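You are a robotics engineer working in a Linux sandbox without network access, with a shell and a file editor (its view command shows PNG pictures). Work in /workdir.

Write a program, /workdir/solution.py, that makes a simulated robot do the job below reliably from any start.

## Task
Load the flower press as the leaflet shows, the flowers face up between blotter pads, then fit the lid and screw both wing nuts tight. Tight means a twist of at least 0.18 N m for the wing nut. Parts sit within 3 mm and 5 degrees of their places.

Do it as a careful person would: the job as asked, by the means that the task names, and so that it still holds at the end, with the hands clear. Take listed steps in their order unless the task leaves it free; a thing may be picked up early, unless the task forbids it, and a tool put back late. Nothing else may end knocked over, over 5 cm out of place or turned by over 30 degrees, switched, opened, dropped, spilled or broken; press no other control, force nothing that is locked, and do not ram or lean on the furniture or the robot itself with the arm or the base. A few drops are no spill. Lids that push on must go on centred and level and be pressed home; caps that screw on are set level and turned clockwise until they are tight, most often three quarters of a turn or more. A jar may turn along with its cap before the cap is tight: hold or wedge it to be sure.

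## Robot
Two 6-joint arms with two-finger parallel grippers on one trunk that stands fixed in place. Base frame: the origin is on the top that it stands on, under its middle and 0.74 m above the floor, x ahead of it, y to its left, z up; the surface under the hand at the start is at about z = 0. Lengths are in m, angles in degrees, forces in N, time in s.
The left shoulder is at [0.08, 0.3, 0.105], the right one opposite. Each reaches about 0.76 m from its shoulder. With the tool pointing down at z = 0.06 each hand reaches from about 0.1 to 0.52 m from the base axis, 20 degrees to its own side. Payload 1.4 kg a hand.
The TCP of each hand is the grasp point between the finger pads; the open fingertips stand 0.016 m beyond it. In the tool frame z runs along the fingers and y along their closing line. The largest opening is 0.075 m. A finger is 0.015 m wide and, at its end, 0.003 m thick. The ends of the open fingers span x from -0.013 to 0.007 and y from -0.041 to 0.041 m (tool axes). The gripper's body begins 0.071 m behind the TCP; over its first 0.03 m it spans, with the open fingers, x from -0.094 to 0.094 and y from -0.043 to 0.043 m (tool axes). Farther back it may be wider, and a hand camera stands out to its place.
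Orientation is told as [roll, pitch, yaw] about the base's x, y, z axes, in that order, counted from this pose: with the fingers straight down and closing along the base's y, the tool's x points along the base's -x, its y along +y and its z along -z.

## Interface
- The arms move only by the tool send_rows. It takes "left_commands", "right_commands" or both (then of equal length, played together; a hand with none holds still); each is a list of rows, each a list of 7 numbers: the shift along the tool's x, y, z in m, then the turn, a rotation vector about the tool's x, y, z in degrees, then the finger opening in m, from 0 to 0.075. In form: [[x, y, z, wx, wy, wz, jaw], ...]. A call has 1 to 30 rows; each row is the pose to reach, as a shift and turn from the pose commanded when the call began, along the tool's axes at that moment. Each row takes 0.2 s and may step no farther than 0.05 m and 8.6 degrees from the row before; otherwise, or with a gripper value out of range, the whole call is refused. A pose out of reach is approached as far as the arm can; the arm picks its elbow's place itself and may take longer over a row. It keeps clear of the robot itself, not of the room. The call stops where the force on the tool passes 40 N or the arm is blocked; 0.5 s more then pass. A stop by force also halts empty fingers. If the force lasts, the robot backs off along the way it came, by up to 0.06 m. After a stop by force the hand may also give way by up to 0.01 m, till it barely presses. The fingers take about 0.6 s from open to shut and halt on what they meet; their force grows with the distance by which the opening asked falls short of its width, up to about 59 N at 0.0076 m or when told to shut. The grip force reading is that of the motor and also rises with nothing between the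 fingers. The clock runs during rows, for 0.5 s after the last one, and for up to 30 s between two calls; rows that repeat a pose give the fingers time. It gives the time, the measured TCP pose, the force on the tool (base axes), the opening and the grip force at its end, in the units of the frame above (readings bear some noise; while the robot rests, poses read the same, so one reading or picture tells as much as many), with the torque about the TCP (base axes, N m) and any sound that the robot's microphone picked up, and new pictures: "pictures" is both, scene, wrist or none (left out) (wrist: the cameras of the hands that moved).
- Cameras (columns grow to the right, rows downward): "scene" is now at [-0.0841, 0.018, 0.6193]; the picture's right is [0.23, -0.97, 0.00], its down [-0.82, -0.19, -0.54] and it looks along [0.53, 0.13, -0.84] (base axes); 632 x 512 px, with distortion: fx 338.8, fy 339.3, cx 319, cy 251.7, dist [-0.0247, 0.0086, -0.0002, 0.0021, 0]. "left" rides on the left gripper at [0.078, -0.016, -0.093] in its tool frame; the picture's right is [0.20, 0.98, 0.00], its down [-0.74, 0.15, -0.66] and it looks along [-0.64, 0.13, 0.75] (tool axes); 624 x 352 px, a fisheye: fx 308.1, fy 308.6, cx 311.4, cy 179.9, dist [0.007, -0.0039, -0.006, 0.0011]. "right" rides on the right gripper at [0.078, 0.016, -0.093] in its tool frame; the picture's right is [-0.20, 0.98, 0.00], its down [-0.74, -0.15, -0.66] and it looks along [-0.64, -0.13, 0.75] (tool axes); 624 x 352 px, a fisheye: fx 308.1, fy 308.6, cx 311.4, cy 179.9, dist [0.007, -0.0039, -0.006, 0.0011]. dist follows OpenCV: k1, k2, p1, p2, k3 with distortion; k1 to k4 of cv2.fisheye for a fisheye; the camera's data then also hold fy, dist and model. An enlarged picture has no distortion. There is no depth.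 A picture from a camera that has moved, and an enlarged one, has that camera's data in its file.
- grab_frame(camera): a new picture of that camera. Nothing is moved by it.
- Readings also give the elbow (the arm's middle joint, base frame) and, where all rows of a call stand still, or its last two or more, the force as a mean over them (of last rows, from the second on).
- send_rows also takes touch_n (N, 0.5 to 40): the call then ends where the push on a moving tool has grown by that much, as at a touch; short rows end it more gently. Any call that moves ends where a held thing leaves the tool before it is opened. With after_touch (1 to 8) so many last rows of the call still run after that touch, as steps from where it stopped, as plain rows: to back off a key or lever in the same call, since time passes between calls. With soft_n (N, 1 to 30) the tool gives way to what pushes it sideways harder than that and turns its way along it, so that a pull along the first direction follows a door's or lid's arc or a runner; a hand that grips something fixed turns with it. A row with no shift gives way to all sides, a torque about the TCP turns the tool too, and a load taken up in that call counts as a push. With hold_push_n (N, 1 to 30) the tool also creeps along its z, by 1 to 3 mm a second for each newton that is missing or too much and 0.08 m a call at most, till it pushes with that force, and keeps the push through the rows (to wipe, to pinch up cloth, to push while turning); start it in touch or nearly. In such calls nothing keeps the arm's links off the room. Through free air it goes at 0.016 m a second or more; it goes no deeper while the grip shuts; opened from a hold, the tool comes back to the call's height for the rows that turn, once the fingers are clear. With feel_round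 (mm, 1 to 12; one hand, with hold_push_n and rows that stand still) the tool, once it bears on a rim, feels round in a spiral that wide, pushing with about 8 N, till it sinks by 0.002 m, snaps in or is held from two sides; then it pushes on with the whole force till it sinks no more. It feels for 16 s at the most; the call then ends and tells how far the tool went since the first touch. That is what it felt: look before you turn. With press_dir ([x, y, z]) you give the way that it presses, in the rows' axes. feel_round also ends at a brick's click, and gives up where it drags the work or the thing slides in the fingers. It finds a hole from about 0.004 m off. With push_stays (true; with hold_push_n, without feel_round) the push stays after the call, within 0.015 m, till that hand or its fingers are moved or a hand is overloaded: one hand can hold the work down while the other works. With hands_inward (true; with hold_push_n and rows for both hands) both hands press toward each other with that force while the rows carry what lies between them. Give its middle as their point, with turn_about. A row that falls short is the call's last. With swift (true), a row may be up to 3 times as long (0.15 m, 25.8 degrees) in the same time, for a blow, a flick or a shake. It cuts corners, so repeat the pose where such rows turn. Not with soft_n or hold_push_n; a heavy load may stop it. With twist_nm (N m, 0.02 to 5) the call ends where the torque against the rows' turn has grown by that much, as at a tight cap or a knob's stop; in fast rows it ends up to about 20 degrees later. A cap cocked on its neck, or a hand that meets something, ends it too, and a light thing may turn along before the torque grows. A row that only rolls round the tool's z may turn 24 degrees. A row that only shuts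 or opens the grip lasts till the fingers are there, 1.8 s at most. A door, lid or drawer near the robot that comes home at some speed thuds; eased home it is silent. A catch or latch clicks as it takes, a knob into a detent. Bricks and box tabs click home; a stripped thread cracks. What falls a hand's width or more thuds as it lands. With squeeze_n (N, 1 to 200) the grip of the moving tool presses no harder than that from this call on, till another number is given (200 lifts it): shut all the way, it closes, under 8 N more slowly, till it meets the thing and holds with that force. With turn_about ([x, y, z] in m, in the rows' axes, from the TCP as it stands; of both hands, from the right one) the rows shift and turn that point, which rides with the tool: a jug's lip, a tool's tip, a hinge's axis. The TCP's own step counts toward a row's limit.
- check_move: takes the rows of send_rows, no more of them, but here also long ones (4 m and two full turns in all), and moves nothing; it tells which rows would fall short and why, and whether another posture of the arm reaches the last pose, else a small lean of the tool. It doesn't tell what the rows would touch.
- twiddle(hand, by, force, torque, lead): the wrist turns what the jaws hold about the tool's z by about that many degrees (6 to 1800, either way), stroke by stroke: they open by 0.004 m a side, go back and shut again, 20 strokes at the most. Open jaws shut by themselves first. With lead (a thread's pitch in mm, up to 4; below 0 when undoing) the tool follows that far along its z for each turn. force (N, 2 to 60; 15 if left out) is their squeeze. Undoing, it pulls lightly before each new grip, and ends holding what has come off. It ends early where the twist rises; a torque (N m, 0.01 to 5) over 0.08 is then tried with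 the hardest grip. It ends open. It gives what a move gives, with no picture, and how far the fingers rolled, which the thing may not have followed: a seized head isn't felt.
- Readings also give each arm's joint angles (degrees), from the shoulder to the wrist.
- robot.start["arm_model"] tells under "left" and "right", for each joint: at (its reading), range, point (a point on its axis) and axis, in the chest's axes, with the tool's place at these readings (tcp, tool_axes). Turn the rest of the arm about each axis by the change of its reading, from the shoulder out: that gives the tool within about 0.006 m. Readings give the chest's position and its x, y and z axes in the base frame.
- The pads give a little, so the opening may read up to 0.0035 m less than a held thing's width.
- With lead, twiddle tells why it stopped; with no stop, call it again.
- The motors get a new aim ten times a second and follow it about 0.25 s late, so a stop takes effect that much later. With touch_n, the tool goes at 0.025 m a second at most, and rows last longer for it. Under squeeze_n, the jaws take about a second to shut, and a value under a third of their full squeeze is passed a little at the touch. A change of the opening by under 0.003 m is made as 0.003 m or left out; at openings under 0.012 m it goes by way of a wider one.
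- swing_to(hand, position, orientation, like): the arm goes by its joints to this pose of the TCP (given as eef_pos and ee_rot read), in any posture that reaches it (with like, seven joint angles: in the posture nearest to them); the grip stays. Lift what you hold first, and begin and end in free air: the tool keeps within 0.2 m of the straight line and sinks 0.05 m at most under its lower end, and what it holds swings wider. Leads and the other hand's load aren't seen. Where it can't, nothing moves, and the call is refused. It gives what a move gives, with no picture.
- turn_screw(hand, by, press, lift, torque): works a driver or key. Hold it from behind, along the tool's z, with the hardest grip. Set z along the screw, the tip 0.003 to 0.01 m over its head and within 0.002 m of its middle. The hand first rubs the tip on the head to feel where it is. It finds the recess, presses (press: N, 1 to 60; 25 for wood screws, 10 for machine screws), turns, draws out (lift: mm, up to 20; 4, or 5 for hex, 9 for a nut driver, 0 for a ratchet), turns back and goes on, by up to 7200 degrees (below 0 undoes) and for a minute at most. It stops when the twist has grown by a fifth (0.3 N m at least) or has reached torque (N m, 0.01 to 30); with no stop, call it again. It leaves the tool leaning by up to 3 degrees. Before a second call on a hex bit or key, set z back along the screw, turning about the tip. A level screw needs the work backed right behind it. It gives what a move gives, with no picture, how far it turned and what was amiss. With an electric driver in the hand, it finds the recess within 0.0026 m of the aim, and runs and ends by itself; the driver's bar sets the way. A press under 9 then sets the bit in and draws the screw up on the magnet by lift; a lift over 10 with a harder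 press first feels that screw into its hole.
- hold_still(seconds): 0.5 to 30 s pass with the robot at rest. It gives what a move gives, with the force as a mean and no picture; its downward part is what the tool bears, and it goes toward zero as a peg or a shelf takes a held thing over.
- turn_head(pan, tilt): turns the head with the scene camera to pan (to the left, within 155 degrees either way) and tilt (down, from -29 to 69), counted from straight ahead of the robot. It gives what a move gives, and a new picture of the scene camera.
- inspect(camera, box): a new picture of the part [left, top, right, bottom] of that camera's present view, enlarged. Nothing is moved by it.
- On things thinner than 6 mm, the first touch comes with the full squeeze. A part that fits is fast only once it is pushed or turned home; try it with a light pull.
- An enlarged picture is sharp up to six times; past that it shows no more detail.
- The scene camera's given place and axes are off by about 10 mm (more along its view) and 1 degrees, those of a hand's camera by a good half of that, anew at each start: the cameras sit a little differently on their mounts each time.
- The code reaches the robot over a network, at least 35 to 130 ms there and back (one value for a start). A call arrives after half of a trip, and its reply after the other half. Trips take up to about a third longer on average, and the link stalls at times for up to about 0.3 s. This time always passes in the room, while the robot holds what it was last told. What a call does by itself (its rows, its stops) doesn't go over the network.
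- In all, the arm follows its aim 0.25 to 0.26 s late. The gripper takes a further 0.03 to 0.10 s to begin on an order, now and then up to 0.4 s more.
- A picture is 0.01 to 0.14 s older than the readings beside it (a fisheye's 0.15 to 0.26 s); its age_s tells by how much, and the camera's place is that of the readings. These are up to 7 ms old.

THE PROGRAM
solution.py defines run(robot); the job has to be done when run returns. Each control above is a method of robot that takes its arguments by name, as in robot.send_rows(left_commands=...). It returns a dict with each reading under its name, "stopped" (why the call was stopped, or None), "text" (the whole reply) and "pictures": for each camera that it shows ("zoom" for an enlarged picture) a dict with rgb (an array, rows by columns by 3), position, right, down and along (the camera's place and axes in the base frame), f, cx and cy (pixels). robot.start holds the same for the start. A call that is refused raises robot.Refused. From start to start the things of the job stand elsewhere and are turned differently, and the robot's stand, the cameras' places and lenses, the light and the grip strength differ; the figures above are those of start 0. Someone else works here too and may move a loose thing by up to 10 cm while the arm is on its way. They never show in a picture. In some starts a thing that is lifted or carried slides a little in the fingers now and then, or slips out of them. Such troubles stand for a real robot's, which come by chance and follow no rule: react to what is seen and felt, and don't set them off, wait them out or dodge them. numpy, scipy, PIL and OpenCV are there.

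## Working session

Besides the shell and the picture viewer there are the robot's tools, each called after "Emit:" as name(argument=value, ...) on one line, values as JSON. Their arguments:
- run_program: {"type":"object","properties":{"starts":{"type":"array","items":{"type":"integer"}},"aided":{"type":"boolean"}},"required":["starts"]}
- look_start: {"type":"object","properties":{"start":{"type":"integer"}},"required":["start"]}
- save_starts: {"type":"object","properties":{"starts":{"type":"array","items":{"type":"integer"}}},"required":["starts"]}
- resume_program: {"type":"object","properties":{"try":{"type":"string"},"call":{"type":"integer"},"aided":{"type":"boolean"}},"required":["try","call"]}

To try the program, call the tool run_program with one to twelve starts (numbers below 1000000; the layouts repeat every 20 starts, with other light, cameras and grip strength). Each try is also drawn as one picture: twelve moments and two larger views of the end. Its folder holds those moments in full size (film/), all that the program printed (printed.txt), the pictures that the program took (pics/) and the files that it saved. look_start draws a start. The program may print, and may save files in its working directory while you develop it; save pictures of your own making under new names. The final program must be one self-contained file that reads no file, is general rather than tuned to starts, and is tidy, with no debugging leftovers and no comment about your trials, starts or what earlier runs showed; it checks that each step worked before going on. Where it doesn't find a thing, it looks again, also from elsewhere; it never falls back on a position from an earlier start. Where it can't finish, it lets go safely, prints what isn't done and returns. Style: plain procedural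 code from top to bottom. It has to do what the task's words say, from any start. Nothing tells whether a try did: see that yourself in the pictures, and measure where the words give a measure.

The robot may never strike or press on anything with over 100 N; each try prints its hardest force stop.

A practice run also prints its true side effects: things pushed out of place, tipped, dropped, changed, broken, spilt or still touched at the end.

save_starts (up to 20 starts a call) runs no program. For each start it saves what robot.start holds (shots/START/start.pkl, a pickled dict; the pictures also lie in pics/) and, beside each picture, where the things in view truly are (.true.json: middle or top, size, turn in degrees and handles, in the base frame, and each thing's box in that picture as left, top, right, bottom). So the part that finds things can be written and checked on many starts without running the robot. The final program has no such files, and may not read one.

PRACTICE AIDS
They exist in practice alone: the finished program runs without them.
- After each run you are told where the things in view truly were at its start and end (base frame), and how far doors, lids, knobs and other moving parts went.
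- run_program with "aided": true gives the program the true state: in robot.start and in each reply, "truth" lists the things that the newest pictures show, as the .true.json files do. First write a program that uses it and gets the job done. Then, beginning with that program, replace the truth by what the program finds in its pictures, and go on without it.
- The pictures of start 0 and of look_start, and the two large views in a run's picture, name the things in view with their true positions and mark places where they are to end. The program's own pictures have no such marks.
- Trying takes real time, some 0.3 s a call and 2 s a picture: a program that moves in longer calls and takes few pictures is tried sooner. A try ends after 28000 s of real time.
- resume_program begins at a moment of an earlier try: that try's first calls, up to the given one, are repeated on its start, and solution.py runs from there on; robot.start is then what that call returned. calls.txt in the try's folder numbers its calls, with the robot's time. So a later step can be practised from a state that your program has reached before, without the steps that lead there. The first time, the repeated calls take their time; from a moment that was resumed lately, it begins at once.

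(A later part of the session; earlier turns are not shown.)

```bash
cd /workdir && cat src/00_head.py src/10_geom.py src/20_arm.py
```

```text
"""Loads the flower press as its leaflet shows, fits the lid and screws both wing nuts tight.

The arms' readings are off by some degrees, so the program first calibrates arms and cameras on the
parts, whose shapes it knows. The left hand then does the work at the press; the right hand passes
it the flowers that lie beyond its reach.
"""
from types import SimpleNamespace as Bag

import cv2
import numpy as np
from scipy.ndimage import gaussian_filter1d, map_coordinates
from scipy.optimize import least_squares, nnls
from scipy.spatial import cKDTree
from scipy.spatial.transform import Rotation

DEG = np.pi / 180
UP = np.array([0.0, 0.0, 1.0])

# The kit, in metres. Slabs are given as half length, half width and thickness.
LAYERS = ("yellow", "purple", "pink")
SLAB = {"base": (0.105, 0.040, 0.015), "pad": (0.100, 0.028, 0.006), "lid": (0.105, 0.029, 0.012)}
BOARD_TOP = 0.008
RESTING_TOP = {"base": 0.023, "pad": 0.022, "lid": 0.020}
BOLT_X, BOLT_R, BOLT_TOP, HOLE_R = 0.083, 0.003, 0.096, 0.0042
SPOT_PITCH, SPOT_R = 0.048, 0.02075
FLOWER_R, FLOWER_H, HEART_R, HEART_Z = 0.019, 0.009, 0.0052, 0.0073
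FLOWER_RINGS = ((0.0194, 0.002), (0.01825, 0.0058))
HUB_R, HUB_H, WING_HALF = 0.0073, 0.0085, 0.0015
WING = ((0.0074, 0.0018), (0.0134, 0.0045), (0.0165, 0.0131), (0.0163, 0.0166), (0.010, 0.0181), (0.0061, 0.0099))

# The robot.
JOINTS = [0, 1, 3, 4, 5, 6]
TIP = 0.016
FINGER_END = (0.0055, 0.002)
WRIST = (-0.0445, 0.0, -0.166)
HAND_CORNERS = np.array([(0, 0, TIP), (-0.094, 0, -0.071), (0.094, 0, -0.071)])
OPEN, FLOWER_JAW, NUT_JAW, WING_JAW = 0.075, 0.054, 0.046, 0.06
TRAVEL_Z = 0.128

# Friction and play are mastered by bringing each joint to rest from the same side, the way of RUN_UP.
RUN_UP = np.array([1.0, 1.0, 1.0, -1.0, 1.0, 1.0])
LEAD = np.array([0.7, 0.6, 0.5, 0.5, 0.8, 1.0]) * DEG
SHORT = np.array([0.03, 0.08, 0.05, 0.05, 0.05, 0.05]) * DEG
SIDEWAYS = np.array([True, False, False, False, True, True])

job = Bag()


class Trouble(Exception):
    """A step that could not be done."""


class Mishap(Exception):
    """An attempt that went wrong and may be made again."""


# ---------------------------------------------------------------- geometry

def spin(vector):
    return cv2.Rodrigues(np.array(vector, float))[0]


def spin_vector(R):
    axis = np.array([R[2, 1] - R[1, 2], R[0, 2] - R[2, 0], R[1, 0] - R[0, 1]]) / 2
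    sine, cosine = np.linalg.norm(axis), (R[0, 0] + R[1, 1] + R[2, 2] - 1) / 2
    if sine < 1e-4:
        return axis if cosine > 0 else cv2.Rodrigues(np.ascontiguousarray(R))[0].ravel()
    return axis * np.arctan2(sine, cosine) / sine


def pose(R=np.eye(3), p=(0, 0, 0)):
    T = np.eye(4)
    T[:3, :3], T[:3, 3] = R, p
    return T


def inverse(T):
    return pose(T[:3, :3].T, -T[:3, :3].T @ T[:3, 3])


def apply(T, points):
    return np.asarray(points, float) @ T[:3, :3].T + T[:3, 3]


def nudged(T, twist):
    """The pose shifted, and turned about its own origin, along the base's axes."""
    return pose(spin(twist[3:]) @ T[:3, :3], T[:3, 3] + twist[:3])


def gap(goal, T):
    return np.r_[goal[:3, 3] - T[:3, 3], spin_vector(goal[:3, :3] @ T[:3, :3].T)]


def raised(T, dz):
    return pose(T[:3, :3], T[:3, 3] + dz * UP)


def level(x, y, z, yaw):
    return pose(spin(yaw * UP), (x, y, z))


def heading(T):
    return np.arctan2(T[1, 0], T[0, 0])


def facing(T):
    """The way that a hand's camera faces."""
    return np.arctan2(-T[0, 1], T[1, 1])


def tilt(T):
    return np.arccos(min(1.0, abs(T[2, 2])))


def wrap(angle, period=2 * np.pi):
    return (angle + period / 2) % period - period / 2


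def unit(v):
    return v / (np.linalg.norm(v, axis=-1, keepdims=True) + 1e-12)


def apart(a, b):
    return float(np.hypot(a[0] - b[0], a[1] - b[1]))


def squared(axes):
    U, _, V = np.linalg.svd(np.array(axes, float).T)
    return U @ V


def hand_axes(yaw, lean=0.0, roll=0.0):
    """Fingers down, the hand's camera facing along yaw; lean swings the fingertips that way."""
    return spin(yaw * UP) @ spin([0, -lean, 0]) @ spin([roll, 0, 0]) @ np.diag([-1.0, 1.0, -1.0])


# ---------------------------------------------------------------- arms

# An arm's errors: joint offsets, sag for each metre of lever, the camera's twist, the stand's shift and tilt.
ERROR_MEAN = np.r_[np.zeros(6), np.array([1, 0, 4, 5]) * DEG, np.zeros(11)]
ERROR_SPREAD = np.r_[np.full(6, 2 * DEG), np.array([1, 1.5, 3, 3]) * DEG, np.full(3, 0.004), np.full(3, 0.8 * DEG),
                     np.full(3, 0.008), np.full(2, 1 * DEG)]
PLAY = np.array([0.2, 0, 0, 0.2, 0.2, 0.2]) * DEG


def make_arm(name, start):
    """An arm as it truly stands; its model is the arm as readings and commands take it."""
    given, chest = start["arm_model"][name], np.array(start["chest position"])
    model = Bag(zero=np.array(given["at"])[JOINTS] * DEG, points=np.array(given["point"])[JOINTS] + chest,
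                axes=unit(np.array(given["axis"])[JOINTS]),
                home=pose(squared(given["tool_axes"]), np.array(given["tcp"]) + chest))
    arm = Bag(name=name, model=model, zero=model.zero, limits=np.array(given["range"])[JOINTS] * DEG,
              command=model.home, motor=model.zero.copy(), slack=np.zeros(6),
              lag=np.array([[-0.6, -1.6, -1.2, -1.0, -0.9, -1.1], [0.55, 1.1, 1.1, 1.0, 1.0, 1.1]]) * DEG,
              mount=inverse(model.home) @ camera_pose(start["pictures"][name]),
              lens=lens_of(start["pictures"][name]), jaw=OPEN, width=OPEN, tint=None, reply={}, tips=[], in_step=True,
              parked=False, primed=False)
    set_errors(arm, ERROR_MEAN.copy())
    return arm


def stand(arm, errors):
    foot = pose(p=arm.model.points[0])
    return nudged(foot, np.r_[errors[16:21], 0]) @ inverse(foot)


def set_errors(arm, errors):
    T = stand(arm, errors)
    arm.errors, arm.home = errors, T @ arm.model.home
    arm.points, arm.axes = apply(T, arm.model.points), arm.model.axes @ T[:3, :3].T
    arm.eye = nudged(arm.mount, errors[10:16])


def chain(arm, q):
    """The tool's pose at these joint angles, and each joint's place and axis."""
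    R, p, places, axes = np.eye(3), np.zeros(3), [], []
    for point, axis, turn in zip(arm.points, arm.axes, q - arm.zero):
        places.append(R @ point + p)
        axes.append(R @ axis)
        R = R @ spin(axis * turn)
        p = places[-1] - R @ point
    return pose(R, p) @ arm.home, np.array(places), np.array(axes)


def jacobian(point, places, axes):
    return np.vstack([np.cross(axes, point - places).T, axes.T])


def solve(arm, T, seed):
    """The joint angles nearest to the seed that give this pose, or None."""
    q = seed.copy()
    for _ in range(40):
        here, places, axes = chain(arm, q)
        miss = gap(T, here)
        if np.abs(miss).max() < 2e-6:
            return q
        J = jacobian(here[:3, 3], places, axes)
        step = np.linalg.solve(J.T @ J + 1e-6 * np.eye(6), J.T @ miss)
        q += step * min(1.0, 0.4 / np.abs(step).max())
    return None


def bend(arm, q, errors):
    """By how much the links stand off their motors, play aside."""
    T, places, axes = chain(arm.model, q)
    lever = np.cross(axes[1:5], apply(T, (-0.02, 0, -0.06)) - places[1:5]) @ -UP
    return errors[:6] + np.r_[0, errors[6:10] * lever, 0]


def links(arm, motor, slack, errors):
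    return motor + bend(arm, motor, errors) + PLAY * slack


def posture(arm):
    return links(arm, arm.motor, arm.slack, arm.errors)


def tool(arm):
    """Where the tool truly is."""
    return chain(arm, posture(arm))[0]


def within_limits(arm, q, margin=2.5 * DEG):
    motor = q - arm.errors[:6]
    return bool(np.all(motor > arm.limits[:, 0] + margin) and np.all(motor < arm.limits[:, 1] - margin)
                and motor[2] > 24 * DEG)


def azimuth(arm, place):
    return np.arctan2(place[1] - arm.points[0][1], place[0] - arm.points[0][0])


def reach(arm, T, margin=2.5 * DEG):
    """The elbow-up posture for a pose of the tool, or None if the arm cannot take it."""
    wrist, camera = apply(T, [WRIST, (0.1, 0, -0.09)])
    if apart(wrist, arm.points[0]) < 0.145 + 0.2 * margin or apart(camera, arm.points[0]) < 0.075 + 0.2 * margin:
        return None
    way, sense = azimuth(arm, wrist), np.sign(arm.axes[[0, 5], 2])
    seed = np.array([way * sense[0], 0.3, 1.5, 1.3, np.pi / 2, wrap(facing(T) - way) * sense[1]])
    q = solve(arm, T, seed)
    return q if q is not None and within_limits(arm, q, margin) else None


def leaned(arm, T, most, point=(0, 0, TIP), margin=2.5 * DEG):
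    """The pose, leaned outward about a point of the tool no more than the arm needs; or None."""
    pivot = apply(T, point)
    axis = unit(np.cross(pivot - arm.points[0], UP))
    for lean in np.arange(0, most + 1e-6, 1.5 * DEG):
        R = spin(axis * lean) @ T[:3, :3]
        candidate = pose(R, pivot - R @ point)
        if reach(arm, candidate, margin) is not None:
            return candidate
    return None


def read_pose(reply, name):
    roll, pitch, yaw = np.array(reply[name + "_ee_rot"]) * DEG
    return pose(hand_axes(yaw, -pitch, roll), reply[name + "_eef_pos"])


def take_reading(arm, reply):
    rough = np.array(reply[arm.name + "_joint angles"])[JOINTS] * DEG
    picture = (reply.get("pictures") or {}).get(arm.name)
    read = camera_pose(picture) @ inverse(arm.mount) if picture else read_pose(reply, arm.name)
    motor = solve(arm.model, read, rough)
    if motor is None or np.abs(motor - rough).max() > 0.5 * DEG:
        motor = rough
    arm.slack = np.clip(arm.slack - (motor - arm.motor) / PLAY.max(), -1, 1)
    arm.motor, arm.width, arm.reply = motor, reply[arm.name + "_width"], reply


def send(arm, commands, jaws=None, **options):
    """Plays joint commands as rows, with more rows between those that lie too far apart."""
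    jaws = [arm.jaw] * len(commands) if jaws is None else jaws
    steps, last, arm.parked, arm.primed = [], arm.command, False, False
    for q, jaw in zip(commands, jaws):
        T = chain(arm.model, np.clip(q, arm.limits[:, 0] + 0.1 * DEG, arm.limits[:, 1] - 0.1 * DEG))[0]
        way = gap(T, last)
        turn = spin_vector(last[:3, :3].T @ T[:3, :3])
        widest = 23 if np.linalg.norm(way[:3]) < 1e-6 and np.hypot(*turn[:2]) < 1e-5 else 8.4
        count = int(max(np.linalg.norm(way[:3]) / 0.048, np.linalg.norm(turn) / (widest * DEG))) + 1
        steps += [(nudged(last, way * k / count), jaw) for k in range(1, count + 1)]
        last = T
    for first in range(0, len(steps), 30):
        rows, begin = [], arm.command
        for T, jaw in steps[first:first + 30]:
            local = inverse(arm.command) @ T
            rows.append([float(v) for v in (*local[:3, 3], *spin_vector(local[:3, :3]) / DEG, jaw)])
        extra = {k: v for k, v in options.items() if k != "pictures" or first + 30 >= len(steps)}
        reply = job.robot.send_rows(**{arm.name + "_commands": rows}, **extra)
        arm.command, arm.jaw = T, jaw
        take_reading(arm, reply)
        if reply["stopped"] or any("out of reach" in key for key in reply):
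            arm.command = nearest_on_way([begin] + [T for T, _ in steps[first:first + 30]], read_pose(reply, arm.name))
            arm.in_step = False
            return False
    return True


def nearest_on_way(way, T):
    """Where a stop leaves the command: on the rows' line, as far along as the tool got."""
    poses = [nudged(a, gap(b, a) * share) for a, b in zip(way, way[1:]) for share in np.linspace(0, 1, 11)]
    return min(poses, key=lambda P: np.linalg.norm(gap(P, T) * [1, 1, 1, 0.1, 0.1, 0.1]))


def get_in_step(arm):
    """After a stop, makes sure of the commanded pose by naming it outright. It needs free air."""
    if not arm.in_step:
        T = chain(arm.model, arm.motor + lag_along(arm, 0))[0]
        angles = Rotation.from_matrix(T[:3, :3] @ hand_axes(0)).as_euler("xyz", degrees=True)
        try:
            take_reading(arm, job.robot.swing_to(hand=arm.name, position=T[:3, 3].tolist(), orientation=angles.tolist()))
            arm.command, arm.in_step = T, True
        except job.robot.Refused:
            pass


def motor_for(arm, q, direction):
    """The motor angles that bring the links to q, coming along the direction."""
    return q - bend(arm, q - arm.errors[:6], arm.errors) + PLAY * direction


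def lag_along(arm, direction):
    """How far a command must lead its motor to overcome friction; midway for a joint at rest."""
    return arm.lag.mean(0) + direction * (arm.lag[1] - arm.lag[0]) / 2


def commands_for(arm, path):
    """Joint commands that make the links follow a path in spite of friction and play."""
    commands, at, motor, direction = [], posture(arm), arm.motor, np.zeros(6)
    for q in path:
        moves = np.abs(q - at) > 0.08 * DEG
        direction = np.where(moves, np.sign(q - at), direction)
        motor = np.where(moves, motor_for(arm, q, direction), motor)
        at = np.where(moves, q, at)
        commands.append(motor + lag_along(arm, direction))
    return commands, motor, direction


def route(arm, start, goal, step):
    """Postures from one to another, with the tool on a straight line."""
    a, b = chain(arm, start)[0], chain(arm, goal)[0]
    count = int(max(np.linalg.norm(b[:3, 3] - a[:3, 3]) / step, np.abs(goal - start).max() / (7.5 * DEG))) + 1
    path = []
    for share in np.arange(1, count + 1) / count:
        rough = start + share * (goal - start)
        q = solve(arm, pose(chain(arm, rough)[0][:3, :3], a[:3, 3] + share * (b[:3, 3] - a[:3, 3])), rough)
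        path.append(q if q is not None and within_limits(arm, q, 1.5 * DEG) else rough)
    return path


def run_up(arm, q):
    """Commands that back every joint off and bring it to q from the same side as always."""
    motor = motor_for(arm, q, RUN_UP)
    back = motor - RUN_UP * 0.9 * DEG + lag_along(arm, -RUN_UP)
    end = motor + lag_along(arm, RUN_UP)
    ramp = [end - RUN_UP * short * DEG for short in (0.9, 0.6, 0.3, 0, 0, 0)]
    return [back, back] + ramp + [motor + lag_along(arm, 0)], motor


def learn_lag(arm, motor, direction, rate):
    miss = np.clip(motor - arm.motor, -0.5 * DEG, 0.5 * DEG)
    arm.lag[0] += rate * miss * (direction < 0)
    arm.lag[1] += rate * miss * (direction > 0)


def posture_for(arm, T):
    q = reach(arm, T, 1.2 * DEG)
    if q is None:
        raise Mishap("the %s hand cannot reach %s" % (arm.name, T[:3, 3].round(3)))
    return q


def play(arm, commands, jaw=None, **options):
    if not send(arm, commands, None if jaw is None else [jaw] * len(commands), **options):
        raise Mishap(arm.reply["stopped"] or "the %s hand fell short" % arm.name)


def move(arm, goals, step=0.035, exact=False, **options):
    """Takes the tool through these poses. An exact move ends with a run-up, which needs free air."""
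    path, q = [], posture(arm)
    for T in goals:
        goal = posture_for(arm, T)
        path += route(arm, q, goal, step)
        q = goal
    if exact:
        ending, motor = run_up(arm, q)
        play(arm, commands_for(arm, path[:-1])[0] + ending, **options)
        arm.slack, arm.primed = -RUN_UP, True
        learn_lag(arm, motor, RUN_UP, 0.6)
    else:
        commands, motor, direction = commands_for(arm, path)
        play(arm, commands + [commands[-1]] * 2 + [motor + lag_along(arm, 0)], **options)


def above(arm, goal, rise):
    """A pose over the goal from which every joint comes to it the way of the run-up."""
    q = posture_for(arm, goal)
    lead = RUN_UP * (q - posture_for(arm, raised(goal, rise)))
    return chain(arm, q - RUN_UP * np.maximum(lead, LEAD))[0]


def glide(arm, way):
    """Turns the joints on by these angles the way of the run-up, first those that move the tool sideways."""
    way = np.where(way > 0.04 * DEG, way, 0)
    motor, commands = arm.motor, []
    for part in (way * SIDEWAYS, way * ~SIDEWAYS) if way.max() > DEG else (way,):
        motor, last = motor + RUN_UP * part, np.minimum(part, 0.9 * DEG)
        shares = np.linspace(1, 0, int(np.ceil((part - last).max() / DEG)) + 1)[1:]
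        shorts = [last + share * (part - last) for share in shares]
        shorts += [np.minimum(last, short * DEG) for short in (0.6, 0.3) if short * DEG < last.max()] + [0, 0, 0]
        commands += [motor + lag_along(arm, RUN_UP * (part > 0)) - RUN_UP * short for short in shorts]
    play(arm, commands + [motor + lag_along(arm, 0)])
    arm.primed = True
    if np.abs(motor - arm.motor).max() < 0.7 * DEG:
        learn_lag(arm, motor, RUN_UP * (way > 0), 0.4)


def approach(arm, goal, tolerance, rise=0.012, point=(0, 0, TIP), span=0.02):
    """Brings a point that rides with the tool down to its goal; span is the lever on which yaw counts."""
    weights, work, q = np.array([1, 1, 0.7, 0.015, 0.015, span]), pose(p=point), posture_for(arm, goal)
    for attempt in range(5):
        if attempt or not arm.primed or min(RUN_UP * (q - posture(arm))) < -0.05 * DEG:
            lift = goal[2, 3] + rise - tool(arm)[2, 3]
            move(arm, [raised(tool(arm), lift)] * int(lift > 0.004) + [above(arm, goal, rise)], 0.006, exact=True)
        step = RUN_UP * (motor_for(arm, q, RUN_UP) - arm.motor) - SHORT
        for glides in range(6):
            glide(arm, step)
            T, places, axes = chain(arm, posture(arm))
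            miss = weights * gap(goal @ work, T @ work)
            dbg("   glide", (step / DEG).round(2), mm(miss / weights))
            if miss[2] < (-0.003 if glides else -0.007):
                raise Mishap("the hand has landed on something")
            if np.linalg.norm(miss) < tolerance:
                return
            J = weights[:, None] * jacobian((T @ work)[:3, 3], places, axes) * RUN_UP
            step = nnls(np.vstack([J, np.diag([0.03, 0.06, 0.06, 0.02, 0.015, 0.005])]), np.r_[miss, np.zeros(6)])[0]
            step[step < 0.045 * DEG] = 0
            if np.linalg.norm(J @ step - miss) > min(0.8 * np.linalg.norm(miss), 1.2 * tolerance):
                break
        if np.linalg.norm(miss) < tolerance * (1.25 + 0.25 * attempt):
            return
    raise Mishap("the hand would not come to its place")


def way_up(arm, T, z):
    """Poses that lift the tool to a height; straight up for as long as the arm can."""
    radial = (T[:3, 3] - arm.points[0]) * [1, 1, 0]
    easier, pull, way = unit(radial) * np.sign(0.25 - np.linalg.norm(radial)), 0.0, []
    for dz in np.linspace(0, z - T[2, 3], max(0, int((z - T[2, 3]) / 0.028 + 0.85)) + 1)[1:]:
        for more in np.arange(0, 0.12, 0.008):
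            lifted = pose(T[:3, :3], T[:3, 3] + dz * UP + (pull + more) * easier)
            if reach(arm, lifted) is not None:
                way, pull = way + [lifted], pull + more
                break
    return way


def travel(arm, goal, height=None, **options):
    """Goes up, across and down to the goal."""
    height = job.travel_z if height is None else height
    move(arm, way_up(arm, tool(arm), height) + way_up(arm, goal, height)[::-1] + [goal], **options)


def set_jaw(arm, opening, **options):
    """Opens or shuts the fingers with the arm at rest."""
    take_reading(arm, job.robot.send_rows(**{arm.name + "_commands": [[0.0] * 6 + [opening]] * 2}, **options))
    arm.jaw = opening
    return arm.width


def park(arm):
    """Takes the hand to its own side, out of the scene camera's way."""
    side = np.sign(arm.points[0][1])
    x, y = arm.points[0][:2] + ((0.10, 0.20) if side > 0 else (0.22, -0.10))
    goal = pose(hand_axes(35 * DEG if side > 0 else 0), (x, y, job.travel_z))
    if not arm.parked:
        travel(arm, goal, step=0.04)
        arm.parked = True
```

```bash
cd /workdir && cat src/30_cam.py src/40_edges.py src/45_small.py
```

```text
# ---------------------------------------------------------------- pictures

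def camera_pose(picture):
    return pose(squared([picture["right"], picture["down"], picture["along"]]), picture["position"])


def project(view, points):
    """The pixels at which points of the base frame show."""
    lens = view.lens
    x, y, z = np.moveaxis((np.asarray(points, float) - view.T[:3, 3]) @ view.T[:3, :3], -1, 0)
    if lens.get("model") == "fisheye":
        radius = np.hypot(x, y) + 1e-12
        angle = np.minimum(np.arctan2(radius, z), 1.5)
        scale = angle * np.polyval([*lens["dist"][::-1], 1], angle ** 2) / radius
        u, v = x * scale, y * scale
    else:
        u, v = x / np.maximum(z, 1e-3), y / np.maximum(z, 1e-3)
        if "dist" in lens:
            k1, k2, p1, p2, k3 = lens["dist"]
            r2 = np.minimum(u * u + v * v, 4)
            scale = 1 + r2 * (k1 + r2 * (k2 + r2 * k3))
            u, v = (u * scale + 2 * p1 * u * v + p2 * (r2 + 2 * u * u),
                    v * scale + p1 * (r2 + 2 * v * v) + 2 * p2 * u * v)
    return np.stack([lens["cx"] + lens["f"] * u, lens["cy"] + lens.get("fy", lens["f"]) * v], -1).clip(-3e3, 3e3)


def sample(image, pixels, outside=0.0):
    grid = pixels.reshape(len(pixels), -1, 2).astype(np.float32)
    values = cv2.remap(image, grid[..., 0], grid[..., 1], cv2.INTER_LINEAR,
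                       borderMode=cv2.BORDER_CONSTANT, borderValue=(outside,) * 4)
    return values.reshape(pixels.shape[:-1] + image.shape[2:])


def lens_of(picture):
    return {"size": np.shape(picture["rgb"])[:2], **{k: v for k, v in picture.items() if k != "rgb"}}


def make_view(picture, T, tint):
    """A picture with its camera's pose, and two hue maps that count from the board's colour."""
    rgb = np.asarray(picture["rgb"], np.float32) + 4
    log = np.log(rgb)
    tint = (0, 0) if tint is None else tint
    view = Bag(lens=lens_of(picture), T=T, rgb=rgb,
               red=log[..., 0] - log[..., 1] - np.float32(tint[0]),
               yellow=log[..., 1] - log[..., 2] - np.float32(tint[1]),
               light=rgb.mean(2), clear=np.ones(rgb.shape[:2], np.float32))
    view.clear[:3] = view.clear[-3:] = view.clear[:, :3] = view.clear[:, -3:] = 0
    return view


def hide(view, corners, margin=3):
    """Marks the part of the picture that a convex body covers."""
    corners = np.asarray(corners)
    share = np.linspace(0, 1, 5)[:, None, None, None]
    points = (corners[:, None] * share + corners[None] * (1 - share)).reshape(-1, 3)
    hull = cv2.convexHull(project(view, points).round().astype(np.int32))
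    view.clear = view.clear.copy()
    cv2.fillConvexPoly(view.clear, hull, 0)
    cv2.polylines(view.clear, [hull], True, 0, 2 * margin + 1)


def finger_parts(width):
    """Convex pieces of both fingers, in the tool's frame."""
    rings = np.array([(16, -5.2, 5.5, 0, 3.2), (-3, -20, 5.5, 0, 6), (-24, -34.5, 6.5, 1, 12),
                      (-47.5, -45.5, 7, 3, 22), (-77.5, -25, 9, 6, 29)]) / 1000
    return [np.array([(x, side * (width / 2 + y), z) for z, back, front, inner, outer in rings[k:k + 2]
                      for x in (back, front) for y in (inner, outer)]) for side in (-1, 1) for k in range(4)]


def hand_view(arm, points=None):
    """What the hand's camera sees now; enlarged round the points if there are any."""
    camera = tool(arm) @ arm.eye
    if points is not None:
        picture = job.robot.inspect(camera=arm.name, box=zoom_box(arm.lens, camera, points))["pictures"]["zoom"]
    else:
        picture = (arm.reply.get("pictures") or job.robot.grab_frame(camera=arm.name)["pictures"])[arm.name]
    view = make_view(picture, camera, arm.tint)
    for part in finger_parts(arm.width):
        hide(view, apply(tool(arm), part), 2 + round(picture["f"] / 300) if arm.tips else 18)
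    return view


def zoom_box(lens, camera, points):
    pixels = project(Bag(lens=lens, T=camera), points)
    height, width = lens["size"]
    low, high = pixels.min(0).clip(0, [width - 20, height - 20]), pixels.max(0).clip(20, [width, height])
    return [int(low[0]), int(low[1]), int(high[0]), int(high[1])]


def scene_view(points):
    """An enlarged picture from the scene camera that takes in these points."""
    camera = nudged(job.scene_given, job.scene_errors)
    picture = job.robot.inspect(camera="scene", box=zoom_box(job.scene_lens, camera, points))["pictures"]["zoom"]
    view = make_view(picture, camera, job.scene_tint)
    for arm in job.arms:
        T, places, _ = chain(arm, posture(arm))
        spine = [arm.points[0] * [1, 1, 0], *places[1:5], T[:3, 3] - 0.06 * T[:3, 2]]
        for a, b in zip(spine, spine[1:]):
            hide(view, np.vstack([box_corners(0.03, 0.03, -0.03, 0.03) + end for end in (a, b)]))
        for part in finger_parts(arm.width) + [box_corners(0.1, 0.045, -0.11, -0.07)]:
            hide(view, apply(T, part))
    return view


def box_corners(half_x, half_y, low, high):
    return np.array([(x, y, z) for x in (-half_x, half_x) for y in (-half_y, half_y) for z in (low, high)])


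def ground_grid(centre, half_x, half_y, z, cell):
    xs, ys = np.arange(-half_x, half_x + 1e-9, cell), np.arange(-half_y, half_y + 1e-9, cell)
    return np.stack(np.broadcast_arrays(centre[0] + xs[:, None], centre[1] + ys[None], z), -1)


def ramp(values, low, high):
    return np.clip((values - low) / (high - low), 0, 1).astype(np.float32)


def likeness(view, kind):
    """From 0 to 1, how much each pixel has the colour of this kind of thing."""
    red, yellow = (cv2.GaussianBlur(channel, (0, 0), 0.8) for channel in (view.red, view.yellow))
    if kind == "pad":
        return ramp(red + 0.5 * yellow, -0.09, -0.19) * ramp(yellow, -0.6, -0.45)
    if kind in ("base", "lid"):
        return ramp(red, 0.07, 0.15) * ramp(yellow, -0.15, -0.02) * ramp(yellow - red, 0.4, 0.2)
    if kind == "board":
        return ramp(np.abs(red), 0.08, 0.04) * ramp(np.abs(yellow), 0.14, 0.08)
    if kind == "green":
        return ramp(red, -0.25, -0.4) * ramp(yellow, -0.2, -0.05)
    if kind == "brass":
        return ramp(yellow - 0.5 * red, 0.15, 0.35)
    rosy = ramp(red - 0.45 * yellow, 0.16, 0.3) * ramp(yellow, -0.12, -0.28)
    if kind == "purple":
        return rosy * ramp(red + 0.4 * yellow, 0.07, 0.01)
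    if kind == "pink":
        return rosy * ramp(red + 0.4 * yellow, 0.01, 0.07)
    return ramp(yellow - red, 0.18, 0.42)


# ---------------------------------------------------------------- fitting known shapes to pictures

# An edge point holds: place, direction along the edge, direction across it, rounding and its look.
PALE_ENDS, DARK_LINE, RED_ENDS, LIGHT_ENDS = range(4)
SEARCH = (14, 10, 6, 4, 2.5, 2)
WIDE_SEARCH = (24, 16, 10, 6, 4, 2.5, 2)


def straight(a, b, across, look, step=0.005, rounding=0.0):
    a, b = np.array(a, float), np.array(b, float)
    count = max(2, round(np.linalg.norm(b - a) / step))
    return np.array([[*a + (b - a) * (k + 0.5) / count, *unit(b - a), *across, rounding, look]
                     for k in range(count)])


def oval(centre, rx, ry, count, look, inward=False, yaw=0.0):
    angle = (np.arange(count) + 0.5) * 2 * np.pi / count
    cos, sin, zero = np.cos(angle), np.sin(angle), np.zeros(count)
    R = spin(yaw * UP).T
    return np.c_[np.c_[rx * cos, ry * sin, zero] @ R + centre, unit(np.c_[-rx * sin, ry * cos, zero]) @ R,
                 unit(np.c_[ry * cos, rx * sin, zero]) @ R * (-1 if inward else 1), zero, zero + look]


def placed(T, edges):
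    R = T[:3, :3].T
    return np.c_[apply(T, edges[:, :3]), edges[:, 3:6] @ R, edges[:, 6:9] @ R, edges[:, 9:]]


def slab_edges(kind, camera, bolts_from=0.0, holes=True):
    """The edges of a slab, from the middle of its top, as a camera at this place sees them."""
    length, width, thick = SLAB[kind]
    inset, bevel = (0.0002, 0.0) if kind == "pad" else (0.0016, 0.0015)
    parts = []
    for out, far, along, half in (((1, 0, 0), length, (0, 1, 0), width), ((0, 1, 0), width, (1, 0, 0), length)):
        for sign in (-1, 1):
            out_, along_ = sign * np.array(out, float), (half - 0.005) * np.array(along, float)
            near = kind != "pad" and camera @ out_ > far
            middle = (far - inset) * out_ - (thick - bevel if near else bevel) * UP
            parts.append(straight(middle - along_, middle + along_, out_, PALE_ENDS if kind == "pad" else RED_ENDS,
                                  0.006 if half > 0.05 else 0.003, bevel))
    if kind == "pad":
        parts += [oval((k * SPOT_PITCH, 0, 0), SPOT_R, SPOT_R, 28, DARK_LINE) for k in (-1, 0, 1)]
    if kind != "base" and holes:
        parts += [oval((k * BOLT_X, 0, -0.7 * bevel), HOLE_R, HOLE_R, 10, LIGHT_ENDS, True) for k in (-1, 1)]
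    if kind == "lid":
        for x, size in ((-0.04, 0.008), (0.0, 0.012), (0.04, 0.008)):
            for yaw in np.arange(8) * 45 * DEG:
                centre = (x + size * np.cos(yaw), size * np.sin(yaw), 0)
                parts.append(oval(centre, 0.5 * size, 0.24 * size, 4, LIGHT_ENDS, True, yaw))
    if kind == "base":
        for x in (-BOLT_X, BOLT_X):
            across = unit(np.cross(UP, camera - (x, 0, 0)))
            top = BOLT_TOP - RESTING_TOP["base"] - 0.002
            parts += [straight((x, 0, min(bolts_from + 0.003, top - 0.005)), (x, 0, top), side * across,
                               RED_ENDS, 0.005, -0.9 * BOLT_R) for side in (-1, 1)]
    return np.vstack(parts)


def outline_points(view, edges):
    """Where edges lie as seen from the camera: a rounded edge shows at its silhouette."""
    side = unit(np.cross(edges[:, 3:6], edges[:, :3] - view.T[:3, 3]))
    side *= np.sign((side * edges[:, 6:9]).sum(1))[:, None]
    return edges[:, :3] + edges[:, 9:10] * side, side


def find_edges(view, edges, search):
    """For each edge point, the pixel nearby at which the picture shows such an edge."""
    points, side = outline_points(view, edges)
    pixel = project(view, points)
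    along = unit(project(view, points + 1e-4 * edges[:, 3:6]) - pixel)
    normal = along[:, ::-1] * [-1, 1]
    normal *= np.sign(((project(view, points + 1e-4 * side) - pixel) * normal).sum(1))[:, None]
    offsets = np.arange(-search - 4, search + 4.1, 0.5)
    grid = (pixel[:, None, None] + offsets[None, :, None, None] * normal[:, None, None]
            + np.array([-1.2, 0, 1.2])[None, None, :, None] * along[:, None, None])
    look = edges[:, 10].astype(int)
    profile = np.choose(look[:, None], [sample(channel, grid, 1.0).mean(2)
                                        for channel in (view.rgb[..., 2], view.light, view.red, view.light)])
    brightness = np.where(look[:, None] == RED_ENDS, 1.0, gaussian_filter1d(profile, 4, axis=1))
    response = np.where(look[:, None] == DARK_LINE, gaussian_filter1d(profile, 2.0, axis=1, order=2, truncate=6),
                        -gaussian_filter1d(profile, 2.0, axis=1, order=1))
    strength = response / brightness / np.array([0.015, 0.002, 0.008, 0.015])[look][:, None]
    peak = (response > np.roll(response, 1, 1)) & (response >= np.roll(response, -1, 1)) & (np.abs(offsets) <= search)
    score = np.where(peak & (strength > 1), np.minimum(strength, 3 + 0.1 * strength), 0)
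    score *= np.exp(-0.5 * (offsets / search) ** 2)
    rows, best = np.arange(len(edges)), score.argmax(1).clip(1, len(offsets) - 2)
    before, top, after = (response[rows, best + k] for k in (-1, 0, 1))
    shift = offsets[best] + 0.25 * np.clip((before - after) / np.minimum(before - 2 * top + after, -1e-9), -1, 1)
    found = pixel + shift[:, None] * normal
    visible = sample(view.clear, pixel[:, None])[:, 0] > 0.99
    usable = visible & (score[rows, best] > 0) & (sample(view.clear, found[:, None])[:, 0] > 0.99)
    return points, found, normal, usable, visible


def fit_shape(view, T, edges, spread, searches):
    """Fits a shape's pose to the picture. Spread is how far the first guess may be off, as a twist."""
    guess, prior = T, np.diag(1 / np.asarray(spread, float) ** 2)
    for search in searches:
        points, found, normal, usable, visible = find_edges(view, placed(T, edges), search)
        if usable.sum() < 12:
            return Bag(T=guess, share=0.0, count=0, information=prior * 0)
        local = apply(inverse(T), points[usable])
        found, normal, scale = found[usable], normal[usable], max(0.5, search / 4)
        for _ in range(4):
            points = apply(T, local)
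            pixel = project(view, points)
            miss = ((found - pixel) * normal).sum(1)
            slope = np.stack([((project(view, points + 1e-5 * axis) - pixel) * normal).sum(1) / 1e-5
                              for axis in np.eye(3)], 1)
            J = np.c_[slope, np.cross(points - T[:3, 3], slope)]
            weight = 1 / (1 + (miss / scale) ** 2) / (2 * scale) ** 2
            information = J.T @ (weight[:, None] * J)
            T = nudged(T, np.linalg.solve(information + prior, J.T @ (weight * miss) + prior @ gap(guess, T)))
    count = int((np.abs(miss) < 1.0).sum())
    return Bag(T=T, share=count / visible.sum(), count=count, information=information)


def fit_slab(view, kind, T, spread, searches=SEARCH, **options):
    edges = slab_edges(kind, apply(inverse(T), view.T[:3, 3]), **options)
    return fit_shape(view, T, edges, spread, searches)


def slab_candidates(view, kind, centre, half_x, half_y, z, count, yaws=np.arange(0, 180, 4) * DEG):
    """The poses at which a slab's colour and size fit the picture best."""
    cell = 0.003
    length, width, thick = SLAB[kind]
    grid = ground_grid(centre, half_x + 0.12, half_y + 0.12, z - (0 if kind == "pad" else thick / 2), cell)
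    pixels = project(view, grid)
    evidence = (2 * sample(likeness(view, kind), pixels) - 1) * sample(view.clear, pixels)
    offsets = ground_grid((0, 0), 0.126, 0.126, 0, cell)
    scores = []
    for yaw in yaws:
        local = np.abs(offsets @ spin(yaw * UP))
        beyond = np.maximum(local[..., 0] - length, local[..., 1] - width - (0 if kind == "pad" else 0.004))
        inside, rim, ring = beyond < 0, (beyond < 0) & (beyond > -0.01), (beyond > 0) & (beyond < 0.01)
        kernel = 0.25 * inside / inside.sum() + 0.25 * rim / rim.sum() - 0.5 * ring / ring.sum()
        scores.append(cv2.filter2D(evidence, -1, kernel.astype(np.float32), borderType=cv2.BORDER_CONSTANT))
    best, turn = np.max(scores, 0), np.argmax(scores, 0)
    best[(np.abs(grid[..., :2] - centre[:2]) > (half_x, half_y)).any(-1)] = -1
    poses = []
    while len(poses) < count and best.max() > 0.15:
        at = np.unravel_index(best.argmax(), best.shape)
        poses.append(level(*grid[at][:2], z, yaws[turn[at]]))
        best[np.linalg.norm(grid - grid[at], axis=-1) < 0.045] = -1
    return poses


# ---------------------------------------------------------------- flowers and nuts in pictures

def ring(radius, z, count=48):
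    angle = np.arange(count) * 2 * np.pi / count
    return np.c_[radius * np.cos(angle), radius * np.sin(angle), np.full(count, z)]


def flower_parts():
    """A flower as a convex cloud of points, from the middle of its underside."""
    return [np.vstack([ring(radius, z) for radius, z in FLOWER_RINGS])]


def nut_parts():
    """A nut's hub and wings as convex clouds of points, from the middle of its underside."""
    corners = np.array(WING)
    outline = np.vstack([np.linspace(a, b, 4, endpoint=False) for a, b in zip(corners, np.roll(corners, -1, 0))])
    wings = [np.array([(side * x, y, z) for x, z in outline for y in (-WING_HALF, WING_HALF)]) for side in (-1, 1)]
    return [np.vstack([ring(HUB_R, 0), ring(HUB_R, HUB_H)])] + wings


def signed_distance(mask):
    """Pixels from the mask's edge, below zero inside."""
    mask = mask.astype(np.uint8)
    inside, outside = (cv2.distanceTransform(m, cv2.DIST_L2, cv2.DIST_MASK_PRECISE) for m in (mask, 1 - mask))
    return cv2.GaussianBlur(np.where(mask, 0.5 - inside, outside - 0.5).astype(np.float32), (0, 0), 1)


def grown(mask, pixels):
    """The mask grown by a round margin; shrunk if that is below zero."""
    if pixels < 0:
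        return ~grown(~mask, -pixels)
    return cv2.distanceTransform((~mask).astype(np.uint8), cv2.DIST_L2, cv2.DIST_MASK_PRECISE) <= pixels


def pixels_per_mm(view, place):
    return 0.001 * view.lens["f"] / np.linalg.norm(place - view.T[:3, 3])


def covered(view, parts, T):
    """The pixels that a shape covers."""
    mask = np.zeros(view.clear.shape, np.uint8)
    for part in parts:
        hull = cv2.convexHull((project(view, apply(T, part)) * 16).astype(np.int32))
        cv2.fillConvexPoly(mask, hull, 1, shift=4)
    return mask > 0


def silhouette(view, parts, T):
    """The points of a shape that lie on its outline and are in plain view."""
    pixels = [project(view, apply(T, part)) for part in parts]
    hulls = [cv2.convexHull(p.astype(np.float32)) for p in pixels]
    points, pixels = np.vstack(parts), np.vstack(pixels)
    depth = np.max([[cv2.pointPolygonTest(hull, (float(u), float(v)), True) for u, v in pixels] for hull in hulls], 0)
    return points[(depth < 0.05) & (sample(view.clear, pixels[:, None])[:, 0] > 0.99)]


def fit_outline(view, mask, parts, T, spread, anchor=None):
    """Fits a shape's pose to a mask; an anchor is a point of the shape and the pixel where it shows."""
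    per_mm = pixels_per_mm(view, T[:3, 3])
    distance, spread, x = signed_distance(mask) / per_mm, np.asarray(spread, float), np.zeros(6)

    def beyond(x, points):
        pixels = project(view, apply(nudged(T, x * spread), points))
        return map_coordinates(distance, pixels.T[::-1], order=1, mode="nearest")

    def misses(x, points, scale):
        miss = beyond(x, points) / scale
        extra = [] if anchor is None else (project(view, apply(nudged(T, x * spread), anchor[0])) - anchor[1]) / per_mm
        return np.r_[0.7 * miss / (1 + miss ** 2) ** 0.4, 4 * np.array(extra), x]

    for scale in (2.0, 1.0, 0.5, 0.35):
        points = silhouette(view, parts, nudged(T, x * spread))
        if len(points) < 10:
            return Bag(T=T, cover=0.0, snug=0.0)
        x = least_squares(misses, x, args=(points, scale), method="lm", xtol=1e-3).x
    shape = covered(view, parts, nudged(T, x * spread)) & (view.clear > 0)
    return Bag(T=nudged(T, x * spread), cover=(shape & mask).sum() / max(1, shape.sum()),
               snug=np.mean(np.abs(beyond(x, points)) < 0.8))


def patch_near(view, kind, place, radius, low, high):
    """The patch of a colour that lies in an upright cylinder, without threads and specks."""
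    region = covered(view, [np.vstack([ring(radius, low), ring(radius, high)])], pose(p=place))
    mask = (likeness(view, kind) > 0.5) & region & (view.clear > 0)
    if kind in LAYERS:
        mask |= (likeness(view, "green") > 0.5) & region & (view.clear > 0)
    thread = 0.35 * pixels_per_mm(view, place)
    mask = grown(grown(mask, -thread), thread) & mask
    count, labels = cv2.connectedComponents(mask.astype(np.uint8))
    core = covered(view, [ring(0.55 * radius, (low + high) / 2)], pose(p=place))
    inner = np.bincount(labels[core & mask], minlength=count)
    return (inner > 0.1 * inner.max())[labels]


def filled(mask):
    """The mask without its holes."""
    contours = cv2.findContours(mask.astype(np.uint8), cv2.RETR_EXTERNAL, cv2.CHAIN_APPROX_SIMPLE)[0]
    return cv2.drawContours(np.zeros(mask.shape, np.uint8), contours, -1, 1, -1) > 0


def find_heart(view, colour, T, squash, mask):
    """The pixel at the middle of a flower's heart, a smooth disc of another hue; None if it does not show."""
    per_mm, middle = pixels_per_mm(view, T[:3, 3]), project(view, apply(T, HEART_Z * UP))
    half = int(9 * per_mm)
    light = np.log(cv2.GaussianBlur(view.light, (0, 0), max(0.8, 0.2 * per_mm)))
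    rough = np.minimum(np.hypot(*np.gradient(light)) * per_mm, 0.3)
    hue = view.red - 0.3 * view.yellow if colour == "yellow" else 0.3 * view.yellow

    def disc(scale):
        kernel = np.zeros((2 * half + 1,) * 2, np.uint8)
        outline = project(view, apply(T, ring(scale * HEART_R, HEART_Z) @ squash)) - middle + half
        return cv2.fillConvexPoly(kernel, (16 * outline).astype(np.int32), 1, shift=4).astype(np.float32)

    def mean(image, kernel):
        return cv2.filter2D(image * view.clear, -1, kernel) / (cv2.filter2D(view.clear, -1, kernel) + 1)

    inner, rim, outer = disc(0.8), disc(1.2) - disc(0.9), disc(1.5) - disc(1.05)
    score = mean(rough, rim) - 2 * mean(rough, inner) + mean(hue, disc(1.0)) - mean(hue, outer)
    score *= covered(view, [ring(0.011, HEART_Z)], T) & grown(mask, -4 * per_mm)
    shown = cv2.filter2D(view.clear, -1, disc(1.0) / disc(1.0).sum())
    row, column = np.unravel_index((score * (shown > 0.3)).argmax(), score.shape)
    return np.array([column, row], float) if score[row, column] > 0.07 and shown[row, column] > 0.85 else None


def fit_flower(view, colour, T, spread, squash=np.eye(3)):
    """Fits a flower by the tips of its petals and by its heart, or by its green back if it lies face down."""
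    per_mm = pixels_per_mm(view, T[:3, 3])
    mask = patch_near(view, colour, T[:3, 3], FLOWER_R + 0.008, -0.004, 0.009)
    if mask.sum() < 150 * per_mm ** 2:
        return Bag(T=T, cover=0.0, snug=0.0, face_down=False, anchored=False)
    mask = filled(grown(grown(mask, 8 * per_mm), -8 * per_mm))
    petals, back = flower_parts()[0] @ squash, mask & (likeness(view, "green") > 0.5)
    face_down = back.sum() > 120 * per_mm ** 2
    if face_down:
        petals, anchor = petals * (1, 1, -1) + FLOWER_H * UP, (FLOWER_H * UP, np.argwhere(back).mean(0)[::-1])
    else:
        heart = find_heart(view, colour, T, squash, mask)
        anchor = None if heart is None else (HEART_Z * UP, heart)
    fit = fit_outline(view, mask, [petals], T, spread, anchor)
    fit.face_down, fit.anchored = face_down, anchor is not None
    return fit


def guess_nut(view, mask, floors, tilts):
    """The pose, on one of these floors and with one of these tilts, in which a nut best fills the mask."""
    parts, pixel, guesses = nut_parts(), np.argwhere(mask).mean(0)[::-1], []
    for tipped in tilts:
        for yaw in np.arange(0, 360 if tipped else 180, 10) * DEG:
            R = spin(yaw * UP) @ spin([tipped, 0, 0])
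            middle, lowest = R @ (0.007 * UP), (np.vstack(parts) @ R.T)[:, 2].min()
            guesses += [pose(R, ground_point(view, pixel, z - lowest + middle[2]) - middle) for z in floors]
    return min(guesses, key=lambda T: (covered(view, parts, T) & (view.clear > 0) ^ mask).sum())


def fit_nut(view, T, spread, floors=None, tilts=(0,)):
    """Fits a wing nut near a pose. With floors given, only its rough place is taken as known."""
    mask = filled(patch_near(view, "brass", T[:3, 3], 0.026, -0.008, 0.02))
    if floors and mask.any():
        T = guess_nut(view, mask, floors, tilts)
    return fit_outline(view, mask, nut_parts(), T, spread)


def ground_point(view, pixel, z):
    """The point at this height that shows at a pixel of an enlarged picture."""
    lens = view.lens
    ray = view.T[:3, :3] @ ((pixel[0] - lens["cx"]) / lens["f"], (pixel[1] - lens["cy"]) / lens["f"], 1)
    return view.T[:3, 3] + ray * (z - view.T[2, 3]) / ray[2]


def spots(view, kind, centre, half, z, radius, least):
    """Places where a round patch of a colour and size stands out, the plainest first."""
    cell = 0.002
    grid = ground_grid(centre, half[0] + 0.04, half[1] + 0.04, z, cell)
    pixels = project(view, grid)
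    image = likeness(view, kind)
    if kind in LAYERS:
        image = np.maximum(image, filled(image > 0.5).astype(np.float32))
    evidence = sample(image * view.clear, pixels)
    if kind == "brass":
        evidence[grown(cv2.blur(evidence, (31, 31)) > 0.7, 22)] = 0
    reach_ = np.linalg.norm(ground_grid((0, 0), 0.036, 0.036, 0, cell), axis=-1)
    inside, around = reach_ < radius, (reach_ > radius + 0.005) & (reach_ < radius + 0.012)
    score = cv2.filter2D(evidence, -1, (inside / inside.sum() - 1.2 * around / around.sum()).astype(np.float32))
    score[(np.abs(grid[..., :2] - centre[:2]) > half).any(-1)] = 0
    places = []
    while score.max() > least:
        at = np.unravel_index(score.argmax(), score.shape)
        places.append(Bag(p=grid[at], score=float(score[at])))
        score[np.linalg.norm(grid - grid[at], axis=-1) < 0.03] = 0
    return places
```

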